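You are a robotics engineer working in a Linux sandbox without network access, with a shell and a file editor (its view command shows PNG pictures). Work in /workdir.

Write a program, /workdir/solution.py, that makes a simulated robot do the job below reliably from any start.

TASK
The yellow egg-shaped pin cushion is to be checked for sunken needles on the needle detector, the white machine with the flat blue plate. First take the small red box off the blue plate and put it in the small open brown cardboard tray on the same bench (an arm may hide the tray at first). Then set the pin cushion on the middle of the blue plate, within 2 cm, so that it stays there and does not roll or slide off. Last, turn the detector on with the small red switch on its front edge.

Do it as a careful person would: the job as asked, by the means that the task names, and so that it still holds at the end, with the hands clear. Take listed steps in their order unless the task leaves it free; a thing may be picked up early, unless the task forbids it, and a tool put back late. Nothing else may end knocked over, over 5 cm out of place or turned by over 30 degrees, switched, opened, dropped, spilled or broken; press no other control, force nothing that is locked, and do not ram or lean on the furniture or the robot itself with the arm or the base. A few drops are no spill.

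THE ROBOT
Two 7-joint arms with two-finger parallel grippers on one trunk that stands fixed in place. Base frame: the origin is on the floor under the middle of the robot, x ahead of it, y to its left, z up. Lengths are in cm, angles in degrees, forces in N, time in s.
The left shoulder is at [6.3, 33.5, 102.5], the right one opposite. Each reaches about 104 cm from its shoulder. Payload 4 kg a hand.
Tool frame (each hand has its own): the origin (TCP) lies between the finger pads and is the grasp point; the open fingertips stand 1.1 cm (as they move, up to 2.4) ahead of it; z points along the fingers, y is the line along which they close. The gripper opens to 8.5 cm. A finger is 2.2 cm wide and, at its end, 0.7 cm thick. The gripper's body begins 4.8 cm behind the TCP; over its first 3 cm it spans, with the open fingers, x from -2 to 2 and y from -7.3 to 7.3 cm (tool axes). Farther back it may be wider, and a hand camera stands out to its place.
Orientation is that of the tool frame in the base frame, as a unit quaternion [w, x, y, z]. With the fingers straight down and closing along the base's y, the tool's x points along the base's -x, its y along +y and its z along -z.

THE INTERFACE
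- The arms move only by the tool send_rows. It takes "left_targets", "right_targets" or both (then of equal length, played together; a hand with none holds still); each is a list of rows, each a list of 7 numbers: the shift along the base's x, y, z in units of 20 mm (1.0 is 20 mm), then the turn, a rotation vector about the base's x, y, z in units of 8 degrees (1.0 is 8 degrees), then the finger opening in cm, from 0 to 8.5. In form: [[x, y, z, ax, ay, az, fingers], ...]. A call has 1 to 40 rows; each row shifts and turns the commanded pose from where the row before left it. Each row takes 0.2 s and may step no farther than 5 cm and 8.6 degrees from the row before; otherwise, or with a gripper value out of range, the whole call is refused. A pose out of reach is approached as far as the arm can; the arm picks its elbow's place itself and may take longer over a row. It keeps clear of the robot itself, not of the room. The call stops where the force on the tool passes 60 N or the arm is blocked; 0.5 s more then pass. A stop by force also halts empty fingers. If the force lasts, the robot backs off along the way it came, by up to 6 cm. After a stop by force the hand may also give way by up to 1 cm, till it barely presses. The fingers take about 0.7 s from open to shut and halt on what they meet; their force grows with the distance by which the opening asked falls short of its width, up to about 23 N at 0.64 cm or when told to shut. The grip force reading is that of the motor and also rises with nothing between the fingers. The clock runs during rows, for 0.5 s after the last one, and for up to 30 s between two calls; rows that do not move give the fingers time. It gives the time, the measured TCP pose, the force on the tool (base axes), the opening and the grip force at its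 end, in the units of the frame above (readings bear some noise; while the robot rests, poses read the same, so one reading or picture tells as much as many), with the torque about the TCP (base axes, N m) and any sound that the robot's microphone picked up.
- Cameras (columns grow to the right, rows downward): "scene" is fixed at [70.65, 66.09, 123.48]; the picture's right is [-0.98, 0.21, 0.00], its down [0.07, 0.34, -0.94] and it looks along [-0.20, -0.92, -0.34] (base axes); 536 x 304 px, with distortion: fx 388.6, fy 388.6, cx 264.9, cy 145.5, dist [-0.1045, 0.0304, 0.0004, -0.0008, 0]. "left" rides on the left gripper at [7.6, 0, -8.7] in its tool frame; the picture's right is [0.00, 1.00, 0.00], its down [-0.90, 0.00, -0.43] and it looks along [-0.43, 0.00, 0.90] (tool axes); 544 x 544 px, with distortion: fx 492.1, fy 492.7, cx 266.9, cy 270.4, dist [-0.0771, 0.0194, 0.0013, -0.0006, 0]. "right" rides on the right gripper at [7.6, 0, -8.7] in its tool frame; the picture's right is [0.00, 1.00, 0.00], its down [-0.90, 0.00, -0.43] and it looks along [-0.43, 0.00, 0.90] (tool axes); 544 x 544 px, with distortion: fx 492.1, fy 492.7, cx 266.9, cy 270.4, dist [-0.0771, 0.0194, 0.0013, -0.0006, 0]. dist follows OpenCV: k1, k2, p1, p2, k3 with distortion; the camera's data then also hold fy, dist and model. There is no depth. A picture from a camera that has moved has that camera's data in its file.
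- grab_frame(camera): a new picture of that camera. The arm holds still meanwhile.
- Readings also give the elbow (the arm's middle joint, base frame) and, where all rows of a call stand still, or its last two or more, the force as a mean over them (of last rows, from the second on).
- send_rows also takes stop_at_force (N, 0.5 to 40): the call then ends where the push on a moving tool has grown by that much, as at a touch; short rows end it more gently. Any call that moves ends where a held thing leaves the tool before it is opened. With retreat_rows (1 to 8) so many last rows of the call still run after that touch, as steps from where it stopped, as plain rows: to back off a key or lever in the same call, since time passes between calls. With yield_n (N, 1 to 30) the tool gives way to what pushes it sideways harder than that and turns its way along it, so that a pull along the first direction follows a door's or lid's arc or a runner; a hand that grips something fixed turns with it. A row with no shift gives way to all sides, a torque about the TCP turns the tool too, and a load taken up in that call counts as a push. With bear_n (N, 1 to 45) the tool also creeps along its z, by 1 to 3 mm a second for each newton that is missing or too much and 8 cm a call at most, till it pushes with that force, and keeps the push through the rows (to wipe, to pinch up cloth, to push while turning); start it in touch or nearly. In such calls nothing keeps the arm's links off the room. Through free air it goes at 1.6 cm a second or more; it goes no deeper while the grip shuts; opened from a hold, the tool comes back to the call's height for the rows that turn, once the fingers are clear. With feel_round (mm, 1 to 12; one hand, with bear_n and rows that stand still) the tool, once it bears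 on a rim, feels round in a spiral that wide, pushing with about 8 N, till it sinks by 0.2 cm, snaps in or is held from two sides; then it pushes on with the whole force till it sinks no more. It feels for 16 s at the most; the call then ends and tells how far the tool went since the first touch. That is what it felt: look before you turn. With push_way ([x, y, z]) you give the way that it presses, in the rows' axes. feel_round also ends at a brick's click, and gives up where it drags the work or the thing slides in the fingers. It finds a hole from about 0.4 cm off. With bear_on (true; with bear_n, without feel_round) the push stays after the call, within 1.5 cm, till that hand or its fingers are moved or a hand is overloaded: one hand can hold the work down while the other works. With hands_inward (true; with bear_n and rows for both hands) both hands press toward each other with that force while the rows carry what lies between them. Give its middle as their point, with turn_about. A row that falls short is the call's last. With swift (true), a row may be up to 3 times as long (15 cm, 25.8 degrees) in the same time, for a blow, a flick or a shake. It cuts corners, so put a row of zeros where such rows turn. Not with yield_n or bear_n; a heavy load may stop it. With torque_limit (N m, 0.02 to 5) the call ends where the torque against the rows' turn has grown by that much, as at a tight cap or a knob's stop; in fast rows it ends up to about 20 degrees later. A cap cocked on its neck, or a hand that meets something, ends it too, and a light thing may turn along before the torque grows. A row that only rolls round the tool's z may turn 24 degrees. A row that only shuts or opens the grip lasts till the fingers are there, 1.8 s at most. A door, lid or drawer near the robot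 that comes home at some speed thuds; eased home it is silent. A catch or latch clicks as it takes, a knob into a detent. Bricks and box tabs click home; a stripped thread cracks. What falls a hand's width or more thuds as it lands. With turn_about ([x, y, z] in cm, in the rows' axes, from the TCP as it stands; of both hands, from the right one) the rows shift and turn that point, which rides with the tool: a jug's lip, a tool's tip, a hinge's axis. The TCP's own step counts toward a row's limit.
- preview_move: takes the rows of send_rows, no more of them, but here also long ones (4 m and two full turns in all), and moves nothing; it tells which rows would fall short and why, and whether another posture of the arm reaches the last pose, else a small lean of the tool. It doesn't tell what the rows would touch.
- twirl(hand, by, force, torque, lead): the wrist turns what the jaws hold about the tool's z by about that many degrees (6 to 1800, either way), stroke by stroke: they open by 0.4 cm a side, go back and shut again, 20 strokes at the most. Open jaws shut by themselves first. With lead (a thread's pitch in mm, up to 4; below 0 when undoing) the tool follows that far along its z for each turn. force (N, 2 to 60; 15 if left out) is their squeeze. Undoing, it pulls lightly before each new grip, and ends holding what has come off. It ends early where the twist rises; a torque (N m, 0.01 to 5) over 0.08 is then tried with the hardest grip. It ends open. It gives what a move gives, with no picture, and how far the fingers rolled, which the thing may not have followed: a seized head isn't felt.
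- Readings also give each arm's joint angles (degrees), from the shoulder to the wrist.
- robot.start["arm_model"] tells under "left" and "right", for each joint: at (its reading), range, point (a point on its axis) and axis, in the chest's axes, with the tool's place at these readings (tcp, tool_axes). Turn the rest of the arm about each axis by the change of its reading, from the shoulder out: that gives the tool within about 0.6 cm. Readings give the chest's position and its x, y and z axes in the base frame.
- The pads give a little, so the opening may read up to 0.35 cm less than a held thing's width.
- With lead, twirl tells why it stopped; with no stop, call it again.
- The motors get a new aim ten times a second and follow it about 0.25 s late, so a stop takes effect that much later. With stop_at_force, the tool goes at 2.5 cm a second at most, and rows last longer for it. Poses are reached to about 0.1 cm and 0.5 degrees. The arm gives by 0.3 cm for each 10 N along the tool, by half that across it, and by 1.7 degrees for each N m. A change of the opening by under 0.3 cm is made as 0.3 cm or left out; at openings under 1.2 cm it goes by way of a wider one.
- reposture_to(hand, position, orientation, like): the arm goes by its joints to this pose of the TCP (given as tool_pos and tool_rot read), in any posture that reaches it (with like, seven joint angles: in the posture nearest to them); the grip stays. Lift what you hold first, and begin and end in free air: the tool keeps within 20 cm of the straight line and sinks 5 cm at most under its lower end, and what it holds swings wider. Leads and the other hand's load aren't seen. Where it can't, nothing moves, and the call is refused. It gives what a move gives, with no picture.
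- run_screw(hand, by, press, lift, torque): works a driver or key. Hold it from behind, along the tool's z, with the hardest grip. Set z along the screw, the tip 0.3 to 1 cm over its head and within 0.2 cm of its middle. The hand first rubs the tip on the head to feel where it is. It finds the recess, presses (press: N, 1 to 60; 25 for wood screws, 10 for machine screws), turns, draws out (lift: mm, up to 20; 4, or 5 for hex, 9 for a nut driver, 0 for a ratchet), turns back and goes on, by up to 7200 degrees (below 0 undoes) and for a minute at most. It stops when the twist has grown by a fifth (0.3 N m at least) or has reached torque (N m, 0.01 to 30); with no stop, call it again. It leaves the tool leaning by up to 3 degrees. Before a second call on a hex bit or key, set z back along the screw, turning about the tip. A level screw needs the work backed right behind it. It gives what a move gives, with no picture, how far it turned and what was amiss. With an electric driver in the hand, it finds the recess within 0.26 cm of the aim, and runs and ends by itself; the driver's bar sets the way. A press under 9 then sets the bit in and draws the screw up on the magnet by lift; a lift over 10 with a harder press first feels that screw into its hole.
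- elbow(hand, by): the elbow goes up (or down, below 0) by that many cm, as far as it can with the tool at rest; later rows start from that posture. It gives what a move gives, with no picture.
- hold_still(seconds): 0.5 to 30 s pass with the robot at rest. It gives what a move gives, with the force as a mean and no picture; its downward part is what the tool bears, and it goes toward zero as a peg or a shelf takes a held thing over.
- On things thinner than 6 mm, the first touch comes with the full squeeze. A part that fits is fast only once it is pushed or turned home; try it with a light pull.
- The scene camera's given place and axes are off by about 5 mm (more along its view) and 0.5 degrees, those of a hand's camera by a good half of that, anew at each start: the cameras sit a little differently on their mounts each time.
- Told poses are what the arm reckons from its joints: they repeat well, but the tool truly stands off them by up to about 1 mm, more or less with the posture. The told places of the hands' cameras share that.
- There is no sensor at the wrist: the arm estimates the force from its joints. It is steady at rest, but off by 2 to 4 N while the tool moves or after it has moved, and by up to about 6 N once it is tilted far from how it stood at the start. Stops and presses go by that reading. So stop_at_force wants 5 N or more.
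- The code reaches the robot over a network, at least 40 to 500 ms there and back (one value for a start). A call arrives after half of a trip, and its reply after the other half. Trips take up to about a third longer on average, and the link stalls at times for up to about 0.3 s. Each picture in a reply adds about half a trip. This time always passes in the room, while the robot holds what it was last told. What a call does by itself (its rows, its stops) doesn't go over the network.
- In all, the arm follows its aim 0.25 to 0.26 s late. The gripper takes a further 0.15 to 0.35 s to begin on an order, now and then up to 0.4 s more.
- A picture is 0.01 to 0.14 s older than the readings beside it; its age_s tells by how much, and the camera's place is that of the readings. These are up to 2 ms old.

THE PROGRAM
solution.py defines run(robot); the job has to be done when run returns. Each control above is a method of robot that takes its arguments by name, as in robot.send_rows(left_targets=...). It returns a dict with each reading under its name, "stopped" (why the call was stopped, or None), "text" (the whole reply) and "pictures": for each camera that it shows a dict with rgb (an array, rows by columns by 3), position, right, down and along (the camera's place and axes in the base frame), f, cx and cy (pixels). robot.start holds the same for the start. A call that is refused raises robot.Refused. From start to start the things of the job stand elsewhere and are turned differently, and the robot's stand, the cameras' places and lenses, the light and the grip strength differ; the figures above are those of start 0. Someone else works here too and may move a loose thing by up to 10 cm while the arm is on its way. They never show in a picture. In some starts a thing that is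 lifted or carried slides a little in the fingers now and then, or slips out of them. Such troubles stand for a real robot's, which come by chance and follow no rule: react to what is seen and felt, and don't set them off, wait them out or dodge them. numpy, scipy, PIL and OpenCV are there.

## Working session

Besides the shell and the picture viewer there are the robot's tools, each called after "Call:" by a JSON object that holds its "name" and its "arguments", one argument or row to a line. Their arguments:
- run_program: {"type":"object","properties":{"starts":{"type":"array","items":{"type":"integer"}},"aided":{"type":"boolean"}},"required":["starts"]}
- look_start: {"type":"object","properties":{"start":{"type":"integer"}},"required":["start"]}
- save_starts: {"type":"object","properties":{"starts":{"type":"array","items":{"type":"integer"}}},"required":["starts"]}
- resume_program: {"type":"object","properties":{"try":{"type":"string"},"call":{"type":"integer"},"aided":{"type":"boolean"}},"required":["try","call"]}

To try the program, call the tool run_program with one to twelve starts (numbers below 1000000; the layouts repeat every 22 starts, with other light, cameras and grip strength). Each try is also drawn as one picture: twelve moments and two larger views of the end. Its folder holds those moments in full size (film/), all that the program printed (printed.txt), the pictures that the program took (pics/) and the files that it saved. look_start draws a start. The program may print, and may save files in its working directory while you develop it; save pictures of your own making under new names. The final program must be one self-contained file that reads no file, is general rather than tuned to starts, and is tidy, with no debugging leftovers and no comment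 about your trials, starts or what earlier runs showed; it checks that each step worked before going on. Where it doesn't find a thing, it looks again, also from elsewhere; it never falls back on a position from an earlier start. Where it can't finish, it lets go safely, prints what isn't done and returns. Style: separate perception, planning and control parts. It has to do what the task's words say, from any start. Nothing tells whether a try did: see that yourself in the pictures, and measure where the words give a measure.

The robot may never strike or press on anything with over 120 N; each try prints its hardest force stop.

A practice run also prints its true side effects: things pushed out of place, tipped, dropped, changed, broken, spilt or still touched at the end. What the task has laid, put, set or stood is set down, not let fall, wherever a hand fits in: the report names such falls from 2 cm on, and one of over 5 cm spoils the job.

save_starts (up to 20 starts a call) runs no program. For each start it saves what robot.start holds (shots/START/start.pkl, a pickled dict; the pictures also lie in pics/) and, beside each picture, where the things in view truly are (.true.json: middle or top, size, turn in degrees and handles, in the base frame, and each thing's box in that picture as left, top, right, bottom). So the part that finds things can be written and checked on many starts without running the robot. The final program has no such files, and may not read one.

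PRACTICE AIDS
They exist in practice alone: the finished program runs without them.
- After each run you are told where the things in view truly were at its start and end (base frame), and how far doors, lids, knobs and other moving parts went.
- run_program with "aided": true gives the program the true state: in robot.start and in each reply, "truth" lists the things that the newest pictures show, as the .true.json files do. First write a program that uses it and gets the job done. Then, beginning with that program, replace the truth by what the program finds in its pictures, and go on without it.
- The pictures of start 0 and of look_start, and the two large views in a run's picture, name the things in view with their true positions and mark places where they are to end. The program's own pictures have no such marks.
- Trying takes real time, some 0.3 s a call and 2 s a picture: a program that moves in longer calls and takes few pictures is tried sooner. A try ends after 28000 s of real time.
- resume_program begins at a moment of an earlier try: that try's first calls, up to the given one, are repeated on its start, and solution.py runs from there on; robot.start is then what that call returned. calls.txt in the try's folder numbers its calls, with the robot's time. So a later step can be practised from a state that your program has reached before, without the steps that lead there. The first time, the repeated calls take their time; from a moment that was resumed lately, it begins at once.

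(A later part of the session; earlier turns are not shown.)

```bash
cd /workdir && cat dev/p2_perc.py
```

```text
# ======================================================================================
# Perception
# ======================================================================================

class Calibration:
    """What the hand camera's data leave out: its true seat on the mount and its colour cast."""

    def __init__(self):
        self.mount = np.zeros(6)     # shift and rotation vector, in the camera's axes
        self.cast = np.zeros(3)      # log of the colour that white takes on


class View:
    """One undistorted picture of the hand camera, with the hand's own fingers masked out."""

    def __init__(self, picture, calibration, tool_pos, tool_rot, opening):
        self.calibration = calibration
        self.focal = np.array([picture['f'], picture.get('fy', picture['f'])])
        self.middle = np.array([picture['cx'], picture['cy']])
        matrix = np.eye(3)
        matrix[[0, 1], [0, 1]], matrix[:2, 2] = self.focal, self.middle
        rgb = cv2.undistort(np.ascontiguousarray(picture['rgb']), matrix,
                            np.array(picture.get('dist', np.zeros(5)), float))
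        self.log_rgb = np.log(cv2.GaussianBlur(rgb.astype(np.float32), (0, 0), 0.9) + 4)
        self.told_place = np.array(picture['position'], float)
        self.told_axes = Rotation.from_matrix(
            np.array([picture['right'], picture['down'], picture['along']]).T)
        self.hidden = np.ones(rgb.shape[:2], bool)
        self.hidden[3:-3, 3:-3] = False
        for a, b in hand_parts(opening):
            self.hide(tool_pos + tool_rot.apply((a + b) / 2 + CUBE * (np.abs(b - a) + 0.5)))

    def pose(self):
        mount = self.calibration.mount
        return (self.told_place + self.told_axes.apply(mount[:3]),
                (self.told_axes * Rotation.from_rotvec(mount[3:], degrees=True)).as_matrix())

    def project(self, points):
        place, axes = self.pose()
        local = (points - place) @ axes
        return local[..., :2] / np.maximum(local[..., 2:], 1.0) * self.focal + self.middle

    def rays(self, pixels):
        place, axes = self.pose()
        flat = (np.asarray(pixels, float) - self.middle) / self.focal
        return place, flat @ axes[:, :2].T + axes[:, 2]

    def on_level(self, pixels, height):
        place, rays = self.rays(pixels)
        return place + rays * (height - place[2]) / np.minimum(rays[..., 2:], -1e-3)

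    def pixel_size(self, point):
        place, axes = self.pose()
        return max(float((point - place) @ axes[:, 2]), 1.0) / self.focal[0]

    def region(self, points):
        """Mask of the convex body that these points span."""
        mask = np.zeros(self.hidden.shape, np.uint8)
        cv2.fillConvexPoly(mask, cv2.convexHull(np.rint(self.project(points)).astype(np.int32)), 1)
        return mask > 0

    def hide(self, points):
        self.hidden |= self.region(points)

    def colour(self, name):
        """Mask of one colour, judged by channel ratios so that brightness does not matter."""
        red, green, blue = np.moveaxis(self.log_rgb - self.calibration.cast, 2, 0)
        redness, warmth = red - green, green - blue
        mask = {
            'blue': lambda: (blue - red > 0.28) & (warmth < -0.1),
            'red': lambda: (redness > 0.5) & (redness - warmth > 0.4),
            'yellow': lambda: (warmth - redness > 0.36) & (warmth > 0.55) & (redness > 0.04),
            'orange': lambda: (redness > 0.31) & (warmth > 0.3) & (np.abs(warmth - redness) < 0.3),
            'brown': lambda: (redness > 0.08) & (redness < 0.33) & (warmth > 0.12) & (warmth < 0.6),
            'grey': lambda: (np.abs(redness) < 0.13) & (np.abs(warmth) < 0.15),
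        }[name]()
        return mask & ~self.hidden

    def ground_plan(self, layers, origin, cell, cells, height):
        """Picture layers resampled on a level square grid: columns along x, rows along y."""
        x, y = np.meshgrid(np.arange(cells) * cell + origin[0], np.arange(cells) * cell + origin[1])
        pixels = self.project(np.dstack([x, y, np.full_like(x, height)])).astype(np.float32)
        return [cv2.remap(layer.astype(np.float32), pixels[..., 0], pixels[..., 1], cv2.INTER_LINEAR)
                for layer in layers]


def grown(mask, pixels):
    kernel = cv2.getStructuringElement(cv2.MORPH_ELLIPSE, (2 * pixels + 1,) * 2)
    return cv2.dilate(mask.astype(np.uint8), kernel) > 0


def blobs(mask, min_pixels, bridge=0, most=6):
    """The largest connected parts of a mask; gaps of up to twice `bridge` pixels do not part them."""
    count, labels = cv2.connectedComponents(grown(mask, bridge).astype(np.uint8))
    areas = np.bincount(labels[mask], minlength=count)
    return [(labels == i) & mask for i in np.argsort(-areas)[:most] if areas[i] >= min_pixels]


def outline(mask):
    contours, _ = cv2.findContours(mask.astype(np.uint8), cv2.RETR_EXTERNAL, cv2.CHAIN_APPROX_NONE)
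    return np.vstack(contours).reshape(-1, 2)


def bounding_block(points, foot, height):
    """The smallest upright block round these points, its longer side first."""
    (x, y), (a, b), angle = cv2.minAreaRect(points[:, :2].astype(np.float32))
    return Block(np.array([x, y, foot + height / 2]), angle if a >= b else angle + 90,
                 (max(a, b), min(a, b), height))


# ---- the plate, which also serves to calibrate the camera ------------------------------

def plate_edge(view):
    """Pixels where the largest blue area meets its white frame, and the frame's colour."""
    found = blobs(view.colour('blue'), 8000, most=1)
    if not found:
        return None
    pixels = outline(found[0])
    area = view.region(view.on_level(pixels, view.pose()[0][2] - 30))
    brightness = view.log_rgb.mean(axis=2)
    frame = grown(area, 6) & ~grown(area, 3) & ~grown(view.hidden, 3)
    frame &= brightness > np.median(brightness[found[0]]) + 0.3
    keep = (grown(frame, 5) & ~grown(view.hidden, 4))[pixels[:, 1], pixels[:, 0]]
    if keep.sum() < 300:
        return None
    white = np.median(view.log_rgb[frame], axis=0)
    return pixels[keep][::4], white - white.mean()


def edge_misfit(view, pixels, plate):
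    """How far the outer side of each edge pixel lies from the plate's rim, in cm."""
    local = plate.local(view.on_level(pixels, plate.centre[2]))[:, :2]
    return (np.abs(local) - np.array(plate.size[:2]) / 2).max(axis=1) + 0.6 * view.pixel_size(plate.centre)


def plate_block(pose):
    return Block(np.array(pose[:3]), float(pose[3]), (*PLATE_SIZE, 0.0))


def find_plate(view):
    """The plate from one view, its distance taken from its size; its yaw points away from the robot."""
    edge = plate_edge(view)
    if edge is None:
        return None
    pixels, camera = edge[0], view.pose()[0]
    rough = bounding_block(view.on_level(pixels, camera[2] - 30), camera[2] - 30, 0.0)
    fits = []
    for side, quarter in product((0, 1), (0, 90)):
        centre = camera + (rough.centre - camera) * PLATE_SIZE[side] / max(rough.size[side], 1.0)
        fits.append(least_squares(lambda pose: edge_misfit(view, pixels, plate_block(pose)),
                                  [*centre, rough.yaw + quarter], loss='soft_l1', f_scale=0.2))
    best = min(fits, key=lambda fit: fit.cost)
    plate = plate_block([*best.x[:3], wrap(best.x[3], 180)])
    reached = plate.local(view.on_level(pixels, plate.centre[2]))[:, :2] / PLATE_SIZE
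    sides_seen = np.sum(np.concatenate([(reached > 0.48).sum(0), (reached < -0.48).sum(0)]) > 15)
    return plate if sides_seen >= 3 and np.percentile(np.abs(best.fun), 75) < 0.4 else None


def calibrate(views, plate):
    """Fit the plate's pose and the camera's seat to several views together. Returns the plate."""
    edges = [(view, edge) for view in views if (edge := plate_edge(view))]
    calibration = views[0].calibration
    calibration.cast = np.mean([edge[1] for _, edge in edges], axis=0)

    def misfit(values):
        calibration.mount = values[4:]
        seen = [edge_misfit(view, edge[0], plate_block(values)) for view, edge in edges]
        return np.concatenate([*seen, values[4:7] * 0.4, values[7:] * 0.4])

    fit = least_squares(misfit, [*plate.centre, plate.yaw, *calibration.mount],
                        loss='soft_l1', f_scale=0.15)
    calibration.mount = fit.x[4:]
    return plate_block(fit.x)


# ---- box and cushion: a model's silhouette fitted to a patch of colour -----------------

class Silhouette:
    """A patch described by how far it reaches in each of a fan of directions."""
    DIRECTIONS = np.array([heading(angle)[:2] for angle in range(0, 360, 10)])

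    def __init__(self, view, mask):
        self.view = view
        self.pixels = outline(mask)
        reach = self.pixels @ self.DIRECTIONS.T
        self.reach = reach.max(axis=0) + 0.5
        at_cover = grown(view.hidden, 2)[self.pixels[:, 1], self.pixels[:, 0]]
        self.cut_off = np.any((reach > self.reach - 1.5) & at_cover[:, None], axis=0)

    def misfit(self, points):
        """How far a body overreaches the patch, in cm; it may where the patch is cut off."""
        excess = (self.view.project(points) @ self.DIRECTIONS.T).max(axis=0) - self.reach
        excess[self.cut_off] = np.minimum(excess[self.cut_off], 0)
        return excess * self.view.pixel_size(points.mean(axis=0))


def fit_resting(silhouette, shape, level, extra=()):
    """Fit place and yaw of shape(*extra), a cloud of points, resting on this level."""
    def placed(values):
        points = turn('z', values[2]).apply(shape(*values[3:]))
        return points + [values[0], values[1], level - points[:, 2].min()]

    height = np.ptp(shape(*extra)[:, 2])
    rough = bounding_block(silhouette.view.on_level(silhouette.pixels, level + 0.7 * height), 0, 0)
    fit = least_squares(lambda values: silhouette.misfit(placed(values)),
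                        [*rough.centre[:2], rough.yaw, *extra], loss='soft_l1', f_scale=0.1,
                        x_scale=[1, 1, 15] + [30] * len(extra), max_nfev=40)
    size = tuple(np.ptp(shape(*fit.x[3:]), axis=0))
    block = Block(np.array([*fit.x[:2], level + size[2] / 2]), float(fit.x[2]), size)
    return float(np.abs(fit.fun[~silhouette.cut_off]).mean()), block


def best_resting(view, masks, shapes, bench):
    """The best fit among patches, shapes and the levels that the bench and its things offer."""
    best, least = None, 0.3
    for mask in masks:
        silhouette = Silhouette(view, mask)
        if silhouette.cut_off.mean() > 0.45:
            continue
        for (shape, extra, handicap), level in product(shapes, bench.levels()):
            error, block = fit_resting(silhouette, shape, level, extra)
            support = bench.level_at(block.centre)
            if 0.01 < abs(support - level) < 1.0:
                error, block = fit_resting(silhouette, shape, support, extra)
            error += handicap + 0.1 * (abs(support - block.foot) > 1.0)
            if error < least:
                best, least = block, error
    return best


def find_box(view, bench):
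    red = view.colour('red')
    pixel = view.pixel_size(view.on_level(view.middle, bench.plate.top))
    labels = [label for label in blobs(view.colour('grey'), 0.5 / pixel ** 2, most=30)
              if label.sum() * pixel ** 2 < 22]
    masks = []
    for patch in blobs(red, 0.6 / pixel ** 2, bridge=round(0.3 / pixel), most=4):
        around = grown(patch, 4)
        touching = [label for label in labels if np.any(label & around)]
        masks += [patch, np.any([patch, *touching], axis=0)] if touching else [patch]
    masks = [mask for mask in masks if cv2.contourArea(cv2.convexHull(outline(mask))) * pixel ** 2 > 6]
    long, wide, thick = BOX_SIZE
    attitudes = [((long, wide, thick), 0.0), ((long, thick, wide), 0.02), ((wide, thick, long), 0.04)]
    shapes = [(lambda size=size: CUBE * size, (), handicap) for size, handicap in attitudes]
    return best_resting(view, masks, shapes, bench)


def cushion_surface(count=700):
    height = np.linspace(-1, 1, count)
    angle = np.arange(count) * np.pi * (3 - np.sqrt(5))
    ring = np.sqrt(1 - height ** 2)
    points = np.column_stack([ring * np.cos(angle), ring * np.sin(angle), height])
    points /= np.linalg.norm(points, CUSHION_EXPONENT, axis=1, keepdims=True)
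    return points * CUSHION_SIZE / 2


CUSHION_SURFACE = cushion_surface()


def find_cushion(view, bench):
    """The cushion, lying flat or rolled part of the way onto its side."""
    pixel = view.pixel_size(view.on_level(view.middle, bench.plate.top))
    solid = grown(~grown(~view.colour('yellow'), 2), 2)
    shapes = [(lambda: CUSHION_SURFACE, (), 0.0),
              (lambda roll: turn('x', roll).apply(CUSHION_SURFACE), (60.0,), 0.03)]
    return best_resting(view, blobs(solid, 12 / pixel ** 2, most=3), shapes, bench)


def agreement(view, colour, points):
    """Overlap (0 to 1) between the patch of a colour and a body that is expected there."""
    expected = view.region(points) & ~view.hidden
    patches = [patch for patch in blobs(view.colour(colour), 200, bridge=3) if np.any(patch & expected)]
    if not patches:
        return 0.0
    seen = np.zeros(expected.shape, np.uint8)
    cv2.fillConvexPoly(seen, cv2.convexHull(outline(np.any(patches, axis=0))), 1)
    seen = (seen > 0) & ~view.hidden
    return float(np.sum(seen & expected) / np.sum(seen | expected))


# ---- tray, neighbouring machine and switch ---------------------------------------------

def find_tray(view, bench, near=None):
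    """The tray: a brown rectangle with sharp edges at the height of its rim.

    With `near`, only places close to that block count, and sides may be out of sight.
    """
    cell, rim = 0.2, bench.level + TRAY_SIZE[2]
    cells = 150 if near else 340
    middle = (near.centre if near else view.on_level(view.middle, rim))[:2]
    sigma = 0.08 / view.pixel_size(np.array([*middle, rim]))
    light, seen, brown = view.ground_plan(
        [cv2.GaussianBlur(view.log_rgb.mean(axis=2), (0, 0), sigma), ~grown(view.hidden, 6),
         view.colour('brown') | view.colour('red')], middle - cell * cells / 2, cell, cells, rim)
    half = np.rint((np.array(TRAY_SIZE[:2]) - 0.4) / 2 / cell).astype(int)
    best, most = None, 0.55
    for yaw in near.yaw + np.arange(-6, 7, 2) if near else range(0, 180, 3):
        matrix = cv2.getRotationMatrix2D((cells / 2, cells / 2), float(yaw), 1.0)
        score = rim_score(*(cv2.warpAffine(layer, matrix, (cells, cells))
                            for layer in (light, seen, brown)), half, partly=bool(near))
        offsets = (np.indices(score.shape) - cells / 2) * cell
        if near:
            score[np.hypot(*offsets) > 2.5] = 0
        row, column = np.unravel_index(score.argmax(), score.shape)
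        if score[row, column] > most:
            most = score[row, column]
            frame = Block(np.array([*middle, rim - TRAY_SIZE[2] / 2]), float(yaw), TRAY_SIZE)
            best = replace(frame, centre=frame.point(*offsets[::-1, row, column]))
    DBG.append(most)
    return best


def rim_score(light, seen, brown, half, partly):
    """For each cell, how much an unturned rectangle round it looks like the tray (0 to 1)."""
    def mean(layer, size):
        return cv2.blur(layer, tuple(int(n) for n in size), borderType=cv2.BORDER_CONSTANT)

    sharpness, shown = [], []
    for axis in (0, 1):
        step = np.abs(np.roll(light, 1, axis) - np.roll(light, -1, axis))
        across = np.array([1, 0] if axis == 0 else [0, 1])
        edge = cv2.dilate(np.clip((step - 0.04) / 0.2, 0, 1) * (seen > 0.99),
                          np.ones(1 + 2 * across, np.uint8))
        side = 1 + 2 * across * half
        visible = mean(seen, side)
        strength = mean(cv2.blur(edge, tuple(int(n) for n in 3 - 2 * across)), side)
        for shift in (half[1 - axis], -half[1 - axis]):
            sharpness.append(np.roll(strength / np.maximum(visible, 0.2), shift, axis))
            shown.append(np.roll(visible, shift, axis) > (0.2 if partly else 0.5))
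    sharpness, shown = np.array(sharpness), np.array(shown)
    count = shown.sum(axis=0)
    average = (sharpness * shown).sum(axis=0) / np.maximum(count, 1)
    weakest = np.where(shown, sharpness, 1).min(axis=0)
    brownness = mean(brown, 2 * half - 3) / np.maximum(mean(seen, 2 * half - 3), 0.1)
    enough = (count >= 3) if partly else (count == 4)
    return enough * (average + weakest) / 2 * np.clip((brownness - 0.4) / 0.35, 0, 1)


def find_winder(view, bench):
    """The orange machine beside the detector, as far as it shows; it is only an obstacle."""
    pixel = view.pixel_size(view.on_level(view.middle, bench.plate.top))
    for patch in blobs(grown(~grown(~view.colour('orange'), 3), 3), 100 / pixel ** 2, bridge=4, most=2):
        points = view.on_level(outline(patch), bench.level + WINDER_HEIGHT - 1.0)
        block = bounding_block(points, bench.level, WINDER_HEIGHT)
        if not (bench.tray and bench.tray.covers(block.centre)):
            return block
    return None


def cap_pixel(view, plate):
    """Where a view shows the switch's red cap, which stands out before the detector's front edge."""
    strip = Block(plate.point(-PLATE_SIZE[0] / 2 - 3.0, 0, -PIVOT_DEPTH), plate.yaw, (3.5, PLATE_SIZE[1], 4.0))
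    pixel = view.pixel_size(strip.centre)
    for patch in blobs(view.colour('red'), 0.7 / pixel ** 2, most=10):
        middle = np.argwhere(patch).mean(axis=0)[::-1]
        whole = not np.any(grown(patch, 2) & view.hidden)
        if whole and patch.sum() * pixel ** 2 < 4.5 and strip.covers(view.on_level(middle, strip.centre[2])):
            return middle
    return None


def find_switch(views, plate):
    """The middle of the switch's cap and whether the lever is up; None unless the views agree.

    The lever rests either up or down, and only at the right height do the views' rays meet.
    The place is taken from the last view, which should be the one from straight above.
    """
    sightings = [(view, pixel) for view in views if (pixel := cap_pixel(view, plate)) is not None]
    if len(sightings) < 2:
        return None
    options = []
    for is_on in (False, True):
        rise = LEVER_LENGTH * np.sin(np.radians(LEVER_SWING if is_on else -LEVER_SWING))
        places = np.array([view.on_level(pixel, plate.top - PIVOT_DEPTH + rise) for view, pixel in sightings])
        options.append((np.linalg.norm(np.ptp(places, axis=0)), places[-1], is_on))
    (apart, cap, is_on), (otherwise, *_) = sorted(options, key=lambda option: option[0])
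    DBG.append((apart,otherwise))
    return (cap, is_on) if apart < 0.8 and otherwise > apart + 0.2 else None


class Bench:
    """What is known of the bench and the things on it."""

    def __init__(self, plate):
        self.plate = plate
        self.level = plate.top - PLATE_HEIGHT
        self.detector = Block(plate.point(5.5, 0, -PLATE_HEIGHT / 2), plate.yaw, (44.0, 28.0, PLATE_HEIGHT))
        self.display = Block(plate.point(23.0, 0, 3.6), plate.yaw, (9.5, 28.0, 7.2))
        self.tray = self.winder = self.box = self.cushion = None

    def levels(self):
        return self.level, self.plate.top

    def level_at(self, point):
        """Height of the surface that carries a thing at this place."""
        if self.detector.covers(point):
            return self.plate.top
        if self.tray and self.tray.covers(point):
            return self.level + TRAY_FLOOR
        if self.winder and self.winder.covers(point):
            return self.plate.top
        return self.level

    def obstacles(self, without):
        blocks = [self.detector, self.display, self.winder]
        blocks += [getattr(self, name) for name in ('box', 'cushion') if name != without]
        if self.tray:
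            long, wide, high = self.tray.size
            for sign in (-1, 1):
                blocks += [Block(self.tray.point(sign * (long / 2 - 0.2), 0), self.tray.yaw, (TRAY_WALL, wide, high)),
                           Block(self.tray.point(0, sign * (wide / 2 - 0.2)), self.tray.yaw, (long, TRAY_WALL, high))]
        return [block for block in blocks if block]
```

```bash
cd /workdir && cat dev/p3_plan.py
```

```text
# ======================================================================================
# Planning
# ======================================================================================

HOVER = 10.0             # height over a grasp from which the last look is taken
CARRY_GAP = 3.0          # under a carried thing
ELBOW_INWARD = 20.0      # the elbow is swung toward the trunk, away from what stands beside the robot


@dataclass(frozen=True)
class Pose:
    """A tool pose. The camera faces yaw; the fingers point down, swung toward yaw by lean."""
    place: np.ndarray
    yaw: float
    lean: float

    @property
    def rotation(self):
        return turn('z', self.yaw) * turn('y', -self.lean) * turn('x', 180)

    @property
    def axis(self):
        return self.rotation.apply(UP)

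    def shifted(self, shift):
        return replace(self, place=self.place + shift)

    def at_height(self, height):
        return self.shifted((height - self.place[2]) * UP)

    def toward(self, other, share):
        return Pose(*(a + (b - a) * share for a, b in
                      ((self.place, other.place), (self.yaw, other.yaw), (self.lean, other.lean))))


def viewpoint(target, distance, yaw=0.0, lean=27.0):
    """The pose from which the hand camera looks at the target."""
    pose = Pose(np.asarray(target, float), yaw, lean)
    return pose.shifted(-pose.rotation.apply(CAMERA_PLACE + CAMERA_AXIS * distance))


class Kinematics:
    """Joint angles for tool poses, from the robot's own arm model."""

    def __init__(self, start, side):
        model = start['arm_model'][side]
        self.zero, self.axes = np.array(model['at']), np.array(model['axis'])
        self.points = np.array([*model['point'], model['tcp']]) + start['chest position']
        self.tool = Rotation.from_matrix(np.array(model['tool_axes']).T)
        self.low, self.high = (np.array(model['range']) + [12, -6]).T
        self.mirror = 1 if side == 'right' else -1
        self.shoulder = self.points[1]
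        self.wrist_length = np.linalg.norm(self.points[-1] - self.points[5])

    def forward(self, joints):
        turns = Rotation.from_rotvec(self.axes * (joints - self.zero)[:, None], degrees=True).as_matrix()
        total, points = np.eye(3), [self.points[0]]
        for step, link in zip(turns, np.diff(self.points, axis=0)):
            total = total @ step
            points.append(points[-1] + total @ link)
        return points, Rotation.from_matrix(total) * self.tool

    def solve(self, pose):
        """The posture for this pose, or None if it is out of reach."""
        reach = pose.place - pose.axis * self.wrist_length - self.shoulder
        left = heading(bearing(reach) + 90)
        up = np.cross(reach, left) / np.linalg.norm(reach)
        inverse = pose.rotation.inv()

        def misfit(joints):
            points, rotation = self.forward(joints)
            upper_arm = points[3] - points[1]
            swing = np.degrees(np.arctan2(upper_arm @ left, upper_arm @ up)) - self.mirror * ELBOW_INWARD
            return np.r_[points[-1] - pose.place, (rotation * inverse).as_rotvec() * 40, 0.02 * swing]

        guess = [self.mirror * bearing(reach) + 15, 25, 15, 80, 0, 60, self.mirror * (pose.yaw - bearing(reach))]
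        fit = least_squares(misfit, np.clip(guess, self.low + 1, self.high - 1),
                            bounds=(self.low, self.high), max_nfev=60)
        return fit.x if np.linalg.norm(fit.fun[:6]) < 0.1 and abs(fit.fun[6]) < 0.3 else None

    def reaches(self, *poses):
        return all(self.solve(pose) is not None for pose in poses)


def hand_points(*openings):
    """Points spread over the fingers at these openings, the gripper's body and the camera."""
    parts = [part for opening in openings for part in hand_parts(opening)]
    parts += [((-2.0, -7.3, -7.8), (2.0, 7.3, -4.8)), ((-4.0, -7.3, -12.0), (4.0, 7.3, -7.8)),
              (CAMERA_PLACE - 2.5, CAMERA_PLACE + 1.5)]
    clouds = []
    for a, b in parts:
        spacing = 0.6 if np.abs(np.subtract(b, a)).max() < 5 else 1.5
        ticks = [np.linspace(p, q, int(abs(q - p) / spacing) + 2) for p, q in zip(a, b)]
        clouds.append(np.stack(np.meshgrid(*ticks), axis=-1).reshape(-1, 3))
    return np.vstack(clouds)


def clearance(points, obstacles):
    return min((block.distance(points).min() for block in obstacles), default=np.inf)


@dataclass(frozen=True)
class Grasp:
    """How the hand takes a thing, and so how it then holds it."""
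    thing: Block
    pose: Pose
    opening: float       # to go round the thing
    width: float         # where the fingers meet it
    squeeze: float       # to hold it
    firm: bool = True    # good enough to carry the thing, not only to move it aside

    def holding_at(self, foot, yaw):
        """The pose in which the held thing stands on this point."""
        offset = self.pose.place - self.thing.point(0, 0, -self.thing.size[2] / 2)
        return Pose(foot + turn('z', yaw - self.pose.yaw).apply(offset), yaw, self.pose.lean)

    def carried(self, pose, points):
        """Where points of the thing are once the hand has come to this pose."""
        return pose.place + (pose.rotation * self.pose.rotation.inv()).apply(points - self.pose.place)

    def clearance(self, pose, obstacles, level):
        points = pose.place + pose.rotation.apply(hand_points(self.opening, self.width))
        return clearance(points, [block for block in obstacles if block.top > level + 0.5])


def grasp_pose(thing, yaw, lean, height, narrowest):
    """A pose aimed through the thing's middle, with the TCP at this height if the tips allow it."""
    sine, cosine = np.sin(np.radians(lean)), np.cos(np.radians(lean))
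    height = max(height, thing.foot + 0.45 + fingertip(narrowest) * cosine + 1.1 * sine)
    pose = Pose(thing.centre, wrap(yaw), lean)
    return pose.shifted(-pose.axis * (height - thing.centre[2]) / cosine)


def box_grasps(box):
    """Grasps across either pair of upright faces, each with its cost."""
    for quarter, lean in product(range(4), (5, 16, 24, 32, 40)):
        width = box.size[1 - quarter % 2]
        pose = grasp_pose(box, box.yaw + 90 * quarter, lean, box.centre[2] + 0.5, width)
        for room in (2.5, 1.2):
            cost = 0.02 * abs(lean - 16) + 0.3 * (room < 2)
            yield cost, Grasp(box, pose, min(width + room, FULL_OPENING), width, width - 0.8)


def cushion_grasps(cushion):
    """Grasps across the cushion's waist, and a shallow one over its ends for when it lies at a wall."""
    long, wide, high = cushion.size
    dual = CUSHION_EXPONENT / (CUSHION_EXPONENT - 1)
    for half, skew, lean, raised in product((0, 180), (0, -12, 12, -24, 24), (15, 23, 32), (0.0, 0.5, 1.0)):
        width = np.linalg.norm(heading(skew)[:2] * [wide, long], dual)
        pose = grasp_pose(cushion, cushion.yaw + half + skew, lean, cushion.centre[2] + raised, width - 2)
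        for room in (1.5, 0.9, 0.4):
            cost = 0.03 * (lean - 15) + 0.015 * abs(skew) + 0.5 * raised + 0.6 * (1.5 - room)
            yield cost, Grasp(cushion, pose, min(width + room, FULL_OPENING), width, wide - 2.0)
    for yaw, lean in product((-90, 90, -65, 65, -115, 115), (0, 15, 25)):
        height = cushion.centre[2] + 0.22 * high + fingertip(FULL_OPENING) * np.cos(np.radians(lean))
        pose = grasp_pose(cushion, cushion.yaw + yaw, lean, height, 7.0)
        cost = 3.5 + 0.02 * lean + 0.02 * abs(abs(yaw) - 90)
        yield cost, Grasp(cushion, pose, FULL_OPENING, FULL_OPENING, 7.0, firm=False)


def crowding(gap):
    """Cost of passing an obstacle this closely."""
    return 1.5 * max(0.0, 0.9 - gap) + 8.0 * max(0.0, 0.25 - gap)


def plan_grasp(name, bench, kinematics, hand_yaw, failed):
    """The cheapest grasp that is clear of the neighbours and in reach, here and at its goal."""
    thing, obstacles = getattr(bench, name), bench.obstacles(without=name)
    ahead = bearing(thing.centre - kinematics.shoulder)
    ranked = []
    for cost, grasp in box_grasps(thing) if name == 'box' else cushion_grasps(thing):
        pose = grasp.pose
        if abs(pose.yaw - ahead) > 125:
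            continue
        gap = grasp.clearance(pose, obstacles, thing.foot)
        cost += crowding(gap) + 0.002 * abs(pose.yaw - ahead) + 0.002 * abs(pose.yaw - hand_yaw)
        cost += sum(1.0 for old in failed
                    if flat_distance(old.place, pose.place) < 1.5 and abs(wrap(old.yaw - pose.yaw, 180)) < 8)
        if gap > -0.3:
            ranked.append((cost, grasp))
    for _, grasp in sorted(ranked, key=lambda entry: entry[0])[:60]:
        if (kinematics.reaches(grasp.pose.shifted(HOVER * UP), grasp.pose)
                and plan_release(name, grasp, bench, kinematics)):
            return grasp
    return None


def release_places(name, grasp, bench, ahead):
    """Points on which the held thing may be stood, each with a tool yaw and a cost."""
    if name == 'box':
        floor = bench.tray.point(0, 0, TRAY_FLOOR - TRAY_SIZE[2] / 2)
        return [(0.0, floor, wrap(bench.tray.yaw + 90 * quarter)) for quarter in range(4)]
    if grasp.firm:
        return [(0.01 * abs(skew), bench.plate.centre, ahead + skew) for skew in (0, 20, -20, 40)]
    places, cushion = [], grasp.thing
    for distance, direction in product((2.0, 3.5, 5.0), range(0, 360, 30)):
        moved = replace(cushion, centre=cushion.centre + distance * heading(direction))
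        waist = np.array([moved.point(along, across) for along in (-3, 0, 3) for across in (-3, 3)])
        gap = clearance(waist, [block for block in bench.obstacles(name) if block.top > cushion.foot + 0.5])
        toward_edge = max(0.0, -distance * heading(direction) @ heading(bench.plate.yaw))
        if bench.level_at(moved.centre) == bench.level_at(cushion.centre):
            places.append((0.05 * distance + 0.2 * toward_edge - min(gap, 3.5),
                           moved.point(0, 0, -cushion.size[2] / 2), grasp.pose.yaw))
    return places


def plan_release(name, grasp, bench, kinematics):
    """The pose in which to let go of the thing, or None."""
    goal = bench.tray if name == 'box' else bench.plate if grasp.firm else grasp.thing
    ahead = bearing(goal.centre - kinematics.shoulder)
    ranked = []
    for cost, foot, yaw in release_places(name, grasp, bench, ahead):
        pose = grasp.holding_at(foot, yaw)
        gap = grasp.clearance(pose, bench.obstacles(without=name), foot[2])
        if abs(yaw - ahead) <= 125 and gap > 0:
            ranked.append((cost + crowding(gap - 0.6) + 0.002 * abs(yaw - grasp.pose.yaw), pose))
    for _, pose in sorted(ranked, key=lambda entry: entry[0])[:6]:
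        if kinematics.reaches(pose.shifted(HOVER * UP), pose):
            return pose
    return None


def carry_height(name, grasp, goal, bench):
    """The TCP height at which the held thing passes over everything near the straight way."""
    way = np.linspace(grasp.pose.place, goal.place, 25) * [1, 1, 0]
    tops = [block.top for block in bench.obstacles(without=name) if block.distance(way).min() < 6.0]
    hanging = grasp.pose.place[2] - grasp.thing.foot
    return max(grasp.pose.place[2], goal.place[2], max(tops, default=0) + hanging) + CARRY_GAP


def plan_switching(cap, plate):
    """Poses of a hand that pinches the cap and turns with the lever about its pivot.

    A pinched cap cannot swivel between the pads, so a hand that only rose would lift the machine.
    """
    first_lean, sweep = 22.0, 42.0
    inward, sideways = heading(plate.yaw), heading(plate.yaw + 90)
    swing = np.radians(LEVER_SWING)
    pivot = cap + LEVER_LENGTH * (np.cos(swing) * inward + np.sin(swing) * UP)
    pinch = Pose(cap, plate.yaw, first_lean)
    pinch = pinch.shifted(pinch.rotation.apply([-0.15, 0, 0.65 - fingertip(1.4)]))
    return [Pose(pivot + Rotation.from_rotvec(sideways * angle, degrees=True).apply(pinch.place - pivot),
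                 plate.yaw, first_lean - angle) for angle in np.linspace(0, sweep, 15)]
```

```bash
cd /workdir && cat dev/p4_ctrl.py; cat dev/p9_dev.py; cat sh.py
```

```text
# ======================================================================================
# Control
# ======================================================================================

class Unfinished(Exception):
    """A step that could not be done."""


class Arm:
    """Moves one arm and keeps its latest readings."""

    def __init__(self, robot, side):
        self.robot, self.side, self.readings = robot, side, robot.start
        self.kinematics = Kinematics(robot.start, side)
        self.calibration = Calibration()
        self.opening = min(self.read('opening'), FULL_OPENING)
        self.aim = self.measured()

    def read(self, name):
        return self.readings[f'{self.side}_{name}']

    def tool_rotation(self):
        return Rotation.from_quat(np.roll(self.read('tool_rot'), -1))

    def measured(self):
        _, closing, axis = self.tool_rotation().as_matrix().T
        yaw = wrap(bearing(closing) + 90)
        lean = float(np.degrees(np.arctan2(axis @ heading(yaw), -axis[2])))
        return Pose(np.array(self.read('tool_pos'), float), yaw, lean)

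    def fly(self, pose):
        """Go by the joints, through free air, into the planned posture. False if that is not possible."""
        joints = self.kinematics.solve(pose)
        if joints is None:
            return False
        try:
            self.readings = self.robot.reposture_to(
                hand=self.side, position=pose.place.tolist(), like=joints.tolist(),
                orientation=np.roll(pose.rotation.as_quat(), 1).tolist())
        except self.robot.Refused:
            return False
        self.aim = self.measured()
        return not self.readings['stopped'] and np.linalg.norm(self.aim.place - pose.place) < 1.0

    def send(self, rows, guard=None):
        limits = {'stop_at_force': guard} if guard else {}
        for first in range(0, len(rows), 40):
            self.readings = self.robot.send_rows(**{f'{self.side}_targets': rows[first:first + 40]}, **limits)
            if self.readings['stopped']:
                self.aim = self.measured()
                return False
        return True

    def follow(self, poses, guard=None):
        """Pass through closely spaced poses. False if the arm was stopped on the way."""
        rows = [[*((b.place - a.place) / 2).tolist(),
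                 *((b.rotation * a.rotation.inv()).as_rotvec(degrees=True) / 8).tolist(), self.opening]
                for a, b in zip([self.aim, *poses], poses)]
        self.aim = poses[-1]
        return self.send(rows, guard)

    def line(self, pose, step=2.0, guard=None):
        """Go straight to the pose, `step` cm a row; with a guard, stop at a push of that many N."""
        swing = abs(pose.yaw - self.aim.yaw) + abs(pose.lean - self.aim.lean)
        count = int(max(np.linalg.norm(pose.place - self.aim.place) / step, swing / 5)) + 1
        return self.follow([self.aim.toward(pose, (i + 1) / count) for i in range(count)], guard)

    def rise(self, height):
        """Go straight up; where that leads out of reach, draw back along the fingers instead."""
        ways = [self.aim.shifted(height * UP), self.aim.shifted(-height * self.aim.axis)]
        self.line(next((way for way in ways if self.kinematics.reaches(way)), ways[-1]), step=1.5)

    def fingers(self, *openings):
        self.opening = float(openings[-1])
        self.send([[0.0] * 6 + [float(opening)] for opening in (*openings, self.opening)])

    def squeezing(self):
        return self.read('finger_force') > 1.0

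    def wait(self, seconds):
        self.readings = self.robot.hold_still(seconds=seconds)

    def look(self):
        picture = self.robot.grab_frame(camera=self.side)['pictures'][self.side]
        return View(picture, self.calibration, np.array(self.read('tool_pos')), self.tool_rotation(),
                    self.read('opening'))

    def look_at(self, target, distance, yaw=0.0, lean=27.0):
        """A view of the target; leans further or comes closer where the reach demands it."""
        for more_lean, share in ((0, 1.0), (8, 1.0), (8, 0.85), (18, 1.0), (28, 1.0), (-12, 1.0)):
            if self.fly(viewpoint(target, distance * share, yaw, lean + more_lean)):
                return self.look()
        return None


class Job:
    """The steps of the task, each checked by sight before the next begins."""

    ATTEMPTS = 8
    FINDERS = {'tray': find_tray, 'box': find_box, 'cushion': find_cushion}
    COLOURS = {'box': 'red', 'cushion': 'yellow'}

    def __init__(self, robot):
        self.arm, self.other_arm = Arm(robot, 'right'), Arm(robot, 'left')
        self.bench = None
        self.held = None            # the Grasp, while a thing is in the hand
        self.failed_grasps = []

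    # ---- looking round -------------------------------------------------------------------

    def prepare(self):
        """Put the idle arm out of the way, find the detector and calibrate the camera on it."""
        idle, arm = self.other_arm, self.arm
        if idle.aim.place[1] < idle.kinematics.shoulder[1] - 10:
            rests = [Pose(idle.kinematics.shoulder + shift, 0.0, 0.0) for shift in ([26, -5, 10], [32, -5, 14])]
            if not any(idle.fly(rest) for rest in rests):
                raise Unfinished('the left arm cannot be moved out of the way')
        if arm.opening < FULL_OPENING - 0.3:
            arm.fingers(FULL_OPENING)
        for shift, yaw in (([42, 0, 12], -5), ([42, 18, 12], 15), ([44, -4, 12], -25), ([38, 34, 12], 35)):
            if not arm.fly(Pose(arm.kinematics.shoulder + shift, yaw, 45.0)):
                continue
            first = arm.look()
            if plate := find_plate(first):
                break
        else:
            raise Unfinished('the blue plate was not found')
        views = [first] + [arm.look_at(plate.point(along, across), distance, plate.yaw + yaw, lean)
                           for along, across, distance, yaw, lean in
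                           ((-6, -2, 33, -80, 35), (-5, 0, 34, 0, 24), (-8, 2, 30, 80, 16))]
        views = [view for view in views if view]
        self.bench = Bench(calibrate(views, plate))
        for view in views:
            self.note(view)

    def note(self, view):
        """Take down whatever a view shows, and return the names of these things."""
        seen = set()
        for name, finder in self.FINDERS.items():
            if thing := finder(view, self.bench):
                setattr(self.bench, name, thing)
                seen.add(name)
        known, winder = self.bench.winder, find_winder(view, self.bench)
        if winder and (not known or np.prod(winder.size) > np.prod(known.size)):
            self.bench.winder = winder
        return seen

    def shows(self, name, target, distance, yaw=0.0, lean=27.0):
        view = self.arm.look_at(target, distance, yaw, lean)
        return view is not None and name in self.note(view)

    def locate(self, name):
        """Look for a thing where it was last, then over the bench, and finish with a look from above."""
        plate, last = self.bench.plate, getattr(self.bench, name)
        lookouts = [(last.centre, 33, 0, 27)] if last else []
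        lookouts += [(plate.point(along, across), distance, yaw, lean) for along, across, distance, yaw, lean in
                     ((-11, 30, 40, 0, 28), (-2, 2, 40, 0, 30), (-10, 16, 42, 0, 40), (-12, 48, 40, 20, 32),
                      (6, 26, 42, 10, 45), (-6, -20, 38, -45, 42), (-12, 32, 36, -40, 45), (-8, 24, 36, 60, 45))]
        for target, distance, yaw, lean in lookouts:
            found = self.shows(name, target, distance, yaw, lean)
            for _ in range(3):
                if not found:
                    break
                thing = getattr(self.bench, name)
                if flat_distance(thing.centre, target) < 4.0 and lean < 30:
                    return thing
                target, lean = thing.centre, 27
                found = self.shows(name, target, 33)
        raise Unfinished(f'the {name} was not found')

    def agrees(self, name, grasp):
        """How well a new picture shows the thing where it belongs between the fingers."""
        thing = grasp.thing
        shape = CUBE if name == 'box' else CUSHION_SURFACE / CUSHION_SIZE
        points = thing.centre + turn('z', thing.yaw).apply(shape * thing.size)
        return agreement(self.arm.look(), self.COLOURS[name], grasp.carried(self.arm.measured(), points))

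    # ---- picking up and setting down -----------------------------------------------------

    def hover(self, name):
        """Come over the thing until a close look bears out the planned grasp. Returns it or None."""
        arm = self.arm
        for looks in range(5):
            grasp = plan_grasp(name, self.bench, arm.kinematics, arm.aim.yaw, self.failed_grasps)
            if grasp is None:
                print(f'No free grasp on the {name}.')
                return None
            above = grasp.pose.shifted(HOVER * UP)
            if looks and np.linalg.norm(above.place - arm.aim.place) < 2.0 and abs(above.yaw - arm.aim.yaw) < 30:
                if abs(grasp.opening - arm.opening) > 0.05:
                    arm.fingers(grasp.opening)
                return grasp if arm.line(above) else None
            if not arm.fly(above):
                self.failed_grasps.append(grasp.pose)
                return None
            thing = self.FINDERS[name](arm.look(), self.bench)
            if thing is None:
                return None
            setattr(self.bench, name, thing)
        return None

    def pick(self, name):
        """Close the fingers on the thing. On failure the empty hand is back in the air."""
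        arm, grasp = self.arm, self.hover(name)
        if grasp is None:
            return False
        arm.line(grasp.pose, step=0.6, guard=8)
        if arm.aim.place[2] > grasp.pose.place[2] + 0.5:
            print(f'The hand met something on its way down to the {name}.')
            self.failed_grasps.append(grasp.pose)
        elif self.agrees(name, grasp) < 0.55:
            print(f'The {name} is no longer between the fingers.')
        else:
            arm.fingers(*np.linspace(min(grasp.width + 0.3, grasp.opening), grasp.squeeze, 3))
            if arm.squeezing():
                self.held = grasp
                return True
            print(f'The fingers closed without taking the {name}.')
            self.failed_grasps.append(grasp.pose)
            arm.fingers(grasp.opening)
        arm.line(grasp.pose.shifted(HOVER * UP), step=1.5)
        return False

    def still_held(self, name):
        """Check the hold by feel; if it feels slack and the thing is still there, close further."""
        arm = self.arm
        if not arm.squeezing() and self.agrees(name, self.held) > 0.35:
            arm.fingers(max(arm.opening - 1.2, 1.2))
        if not arm.squeezing():
            print(f'The {name} slipped out of the fingers.')
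            self.held = None
        return self.held is not None

    def carry(self, name, pose, step):
        """Move with the thing in the hand. False if it was lost or the way is blocked."""
        for _ in range(3):
            arrived = self.arm.line(pose, step)
            if not self.still_held(name):
                return False
            if arrived:
                return True
        return False

    def tray_confirmed(self):
        """Look past the held box at the tray, and for it if it has gone. True if it is where it was."""
        arm, bench, known = self.arm, self.bench, self.bench.tray
        start = arm.aim
        for height, back in ((0, 0), (7, 4), (18, 7), (18, -3), (18, 15)):
            pose = start.shifted(height * UP - back * heading(start.yaw))
            if height and not (arm.kinematics.reaches(pose) and self.carry('box', pose, 1.5)):
                if self.held:
                    continue
                return False
            view = arm.look()
            view.hide(self.held.carried(arm.measured(), replace(
                self.held.thing, size=np.add(self.held.thing.size, 1.2)).corners()))
            if tray := find_tray(view, bench, near=known) or (height and find_tray(view, bench)):
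                bench.tray = tray
                return not height and flat_distance(tray.centre, known.centre) < 1.0
        raise Unfinished('the tray was lost from sight')

    def lower(self, pose):
        """Lower the held thing until it is felt to stand. Returns how far over `pose` that was."""
        arm = self.arm
        if arm.aim.place[2] > pose.place[2] + 2.0:
            arm.line(pose.shifted(1.8 * UP), step=0.5, guard=7)
        for _ in range(4):
            before = arm.aim.place[2]
            arm.line(pose.shifted(-0.7 * UP), step=0.15, guard=6)
            if arm.aim.place[2] < pose.place[2] + 0.4 or before - arm.aim.place[2] < 0.3:
                break
        return arm.aim.place[2] - pose.place[2]

    def release(self):
        arm, grasp = self.arm, self.held
        arm.fingers(*np.linspace(arm.opening, grasp.opening, 5)[1:])
        self.held = None

    def deliver(self, name):
        """Take the held thing to its goal and set it down there. False if it was lost on the way."""
        arm, grasp = self.arm, self.held
        for _ in range(6):
            goal = plan_release(name, grasp, self.bench, arm.kinematics)
            if goal is None:
                raise Unfinished(f'there is no way to set the {name} down')
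            height = carry_height(name, grasp, goal, self.bench) if grasp.firm else goal.place[2] + 0.5
            if not (self.carry(name, arm.aim.at_height(max(height, arm.aim.place[2])), 0.8)
                    and self.carry(name, goal.at_height(height), 1.8 if grasp.firm else 0.5)):
                break
            if name == 'box' and not self.tray_confirmed():
                if self.held:
                    continue
                break
            short = self.lower(goal)
            if not self.still_held(name):
                return arm.aim.place[2] < goal.place[2] + 1.5
            if name == 'cushion' or short < 2.5:
                self.release()
                return grasp.firm
        if self.held:
            raise Unfinished(f'the way for the {name} is blocked')
        return False

    def withdraw(self):
        self.arm.rise(HOVER)
        if self.arm.opening < FULL_OPENING:
            self.arm.fingers(FULL_OPENING)

    def in_place(self, name, tolerance):
        """Whether a fresh look finds the thing at rest at its goal."""
        thing = self.locate(name)
        if name == 'box':
            tray = self.bench.tray
            return all(tray.covers(corner, 0.3) for corner in thing.corners()) and thing.foot < tray.foot + 1.5
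        self.arm.wait(1.5)
        again = find_cushion(self.arm.look(), self.bench)
        return (again is not None and flat_distance(again.centre, thing.centre) < 0.25
                and flat_distance(again.centre, self.bench.plate.centre) < tolerance)

    def transfer(self, name):
        """Bring the box or the cushion to its goal, starting over wherever a step fails."""
        self.failed_grasps = []
        self.locate(name)
        for attempt in range(self.ATTEMPTS):
            set_down = False
            if self.pick(name):
                set_down = self.deliver(name)
                self.withdraw()
                if set_down:
                    goal = self.bench.tray if name == 'box' else self.bench.plate
                    setattr(self.bench, name, replace(getattr(self.bench, name), centre=goal.centre))
            elif self.arm.opening < FULL_OPENING:
                self.arm.fingers(FULL_OPENING)
            last = attempt == self.ATTEMPTS - 1
            if not (set_down or last):
                self.locate(name)
            elif self.in_place(name, 1.0 if attempt < 4 else 1.5):
                return
        raise Unfinished(f'the {name} could not be brought to its place')

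    # ---- the steps -----------------------------------------------------------------------

    def move_box(self):
        self.locate('tray')
        self.transfer('box')

    def place_cushion(self):
        self.transfer('cushion')

    def read_switch(self, near):
        """The cap's place and the lever's state, from one slanting view and one from above."""
        plate = self.bench.plate
        for yaw, distance in ((-55, 27), (-85, 30), (-40, 34)):
            views = [self.arm.look_at(near, distance, plate.yaw + yaw, 52),
                     self.arm.look_at(near, distance - 4, plate.yaw, 18)]
            if switch := find_switch([view for view in views if view], plate):
                return switch
        raise Unfinished('the switch was not found')

    def switch_on(self):
        arm, plate = self.arm, self.bench.plate
        cap = plate.point(-PLATE_SIZE[0] / 2 - 3.0, -5.0, -PIVOT_DEPTH)
        for pinch in (1.2, 0.0, 1.2, 0.0, None):
            cap, is_on = self.read_switch(cap)
            if is_on:
                return
            if pinch is None:
                break
            arc = plan_switching(cap, plate)
            arm.fingers(3.2)
            before = arc[0].shifted(-9.0 * arc[0].axis)
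            if arm.fly(before):
                if arm.line(arc[0], step=0.5, guard=8):
                    arm.fingers(2.0, pinch)
                    arm.follow(arc[1:], guard=22)
                    arm.fingers(3.2)
                arm.line(arm.aim.shifted(2.0 * UP - 1.0 * heading(plate.yaw)), step=0.8)
                arm.line(replace(before, lean=10.0).shifted(2.0 * UP))
            arm.fingers(FULL_OPENING)
        raise Unfinished('the switch did not stay up')

    def check_cushion(self):
        if not self.in_place('cushion', 1.6):
            self.transfer('cushion')

    def let_go(self):
        """Stand a held thing on whatever is under it and take the hand clear."""
        arm = self.arm
        if self.held:
            foot = np.array([*arm.aim.place[:2], self.bench.level])
            self.lower(arm.aim.at_height(self.held.holding_at(foot, arm.aim.yaw).place[2]))
            self.release()
            self.withdraw()
        elif self.bench and arm.aim.place[2] < self.bench.plate.top + HOVER:
            arm.fingers(max(arm.opening, 3.2))
            arm.rise(HOVER)


def run(robot):
    job = Job(robot)
    steps = [('find the detector', job.prepare),
             ('put the red box in the tray', job.move_box),
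             ('set the pin cushion on the middle of the plate', job.place_cushion),
             ('turn the detector on', job.switch_on),
             ('make sure that the pin cushion has stayed in place', job.check_cushion)]
    for index, (words, step) in enumerate(steps):
        try:
            step()
        except (Unfinished, robot.Refused) as reason:
            print(f'Stopped: {reason}. Not done: ' + '; '.join(words for words, _ in steps[index:]) + '.')
            try:
                job.let_go()
            except robot.Refused as refusal:
                print(f'The hand could not be taken clear: {refusal}')
            return
        print(f'Done: {words}.')

import pickle, time
DBG=[]; SHOTS=[]
np.set_printoptions(precision=2,suppress=True,linewidth=200)
_run=run
def _fmt(r):
    if isinstance(r,Block): return f"B{r.centre} {r.yaw:.0f} {np.round(r.size,1)}"
    if isinstance(r,Pose): return f"P{r.place} {r.yaw:.0f} {r.lean:.0f}"
    if isinstance(r,Grasp): return f"G {_fmt(r.pose)} op {r.opening:.1f} w {r.width:.1f} firm {r.firm}"
    if isinstance(r,float): return f"{r:.2f}"
    return str(r)
def _trace(owner,name,is_dict=False):
    f=owner[name] if is_dict else getattr(owner,name)
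    def g(*a,**k):
        r=f(*a,**k)
        if r is not None or name in('plan_grasp','find_switch'): print('   ',name,_fmt(r),DBG[-1] if name in('find_tray','tray','find_switch') and DBG else '')
        return r
    if is_dict: owner[name]=g
    else: setattr(owner,name,g)
class _Robot:
    def __init__(s,r): s.r=r; s.start=r.start; s.Refused=r.Refused; s.n=0; s.last=r.start
    def __getattr__(s,name):
        f=getattr(s.r,name)
        def g(**k):
            try: l=f(**k)
            except s.Refused as e: print('REFUSED',name,e); raise
            s.n+=1
            if name=='grab_frame':
                a=s.last; tr=l.get('truth',[])
                SHOTS.append(dict(tag=str(s.n),pic=l['pictures'][k['camera']],truth=tr,pos=np.array(a['right_tool_pos']),rot=np.roll(a['right_tool_rot'],-1),open=a['right_opening']))
                print(f'{s.n} PIC{len(SHOTS)-1}',*[f"{t['name'].split()[-1]}{t['centre']}{t.get('yaw',t.get('now'))}/{t.get('tilt','')}" for t in tr if 'centre' in t and t['name'] in('hook box','pin cushion','bits tray','needle detector power switch')])
            else:
                s.last=l
                extra=[x for x in l['text'].split('\n') if not x.startswith(('left_','right_','chest','time_s','right joints','left joints','stop'))]
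                print(s.n,name[:4],l['time_s'],l['right_tool_pos'],'F',l['right_ft_force'],'op',l['right_opening'],l['right_finger_force'],'E',np.round(l['right_elbow']),('STOP '+l['stopped'][:130]) if l['stopped'] else '',extra or '')
            return l
        return g
def run(robot):
    G=globals()
    for n in ('find_tray','plan_grasp','find_switch','calibrate','agreement'): _trace(G,n,True)
    for n in list(Job.FINDERS): _trace(Job.FINDERS,n,True)
    try: _run(_Robot(robot))
    finally: pickle.dump(SHOTS,open('shots.pkl','wb'))
import sys,pickle,cv2,numpy as np
S=pickle.load(open(sys.argv[1]+'/shots.pkl','rb'));w=int(sys.argv[2]);cols=int(sys.argv[3])
sel=sys.argv[4:]
ims=[]
for i,s in enumerate(S):
    if s['tag'] in sel or str(i) in sel:
        im=cv2.resize(s['pic']['rgb'][:,:,::-1],(w,w),interpolation=cv2.INTER_AREA).copy();cv2.putText(im,f"{i} {s['tag']}",(3,14),0,.5,(0,255,0),1);ims.append(im)
while len(ims)%cols: ims.append(np.zeros_like(ims[0]))
cv2.imwrite('v/a.png',np.vstack([np.hstack(ims[i:i+cols]) for i in range(0,len(ims),cols)]))
```

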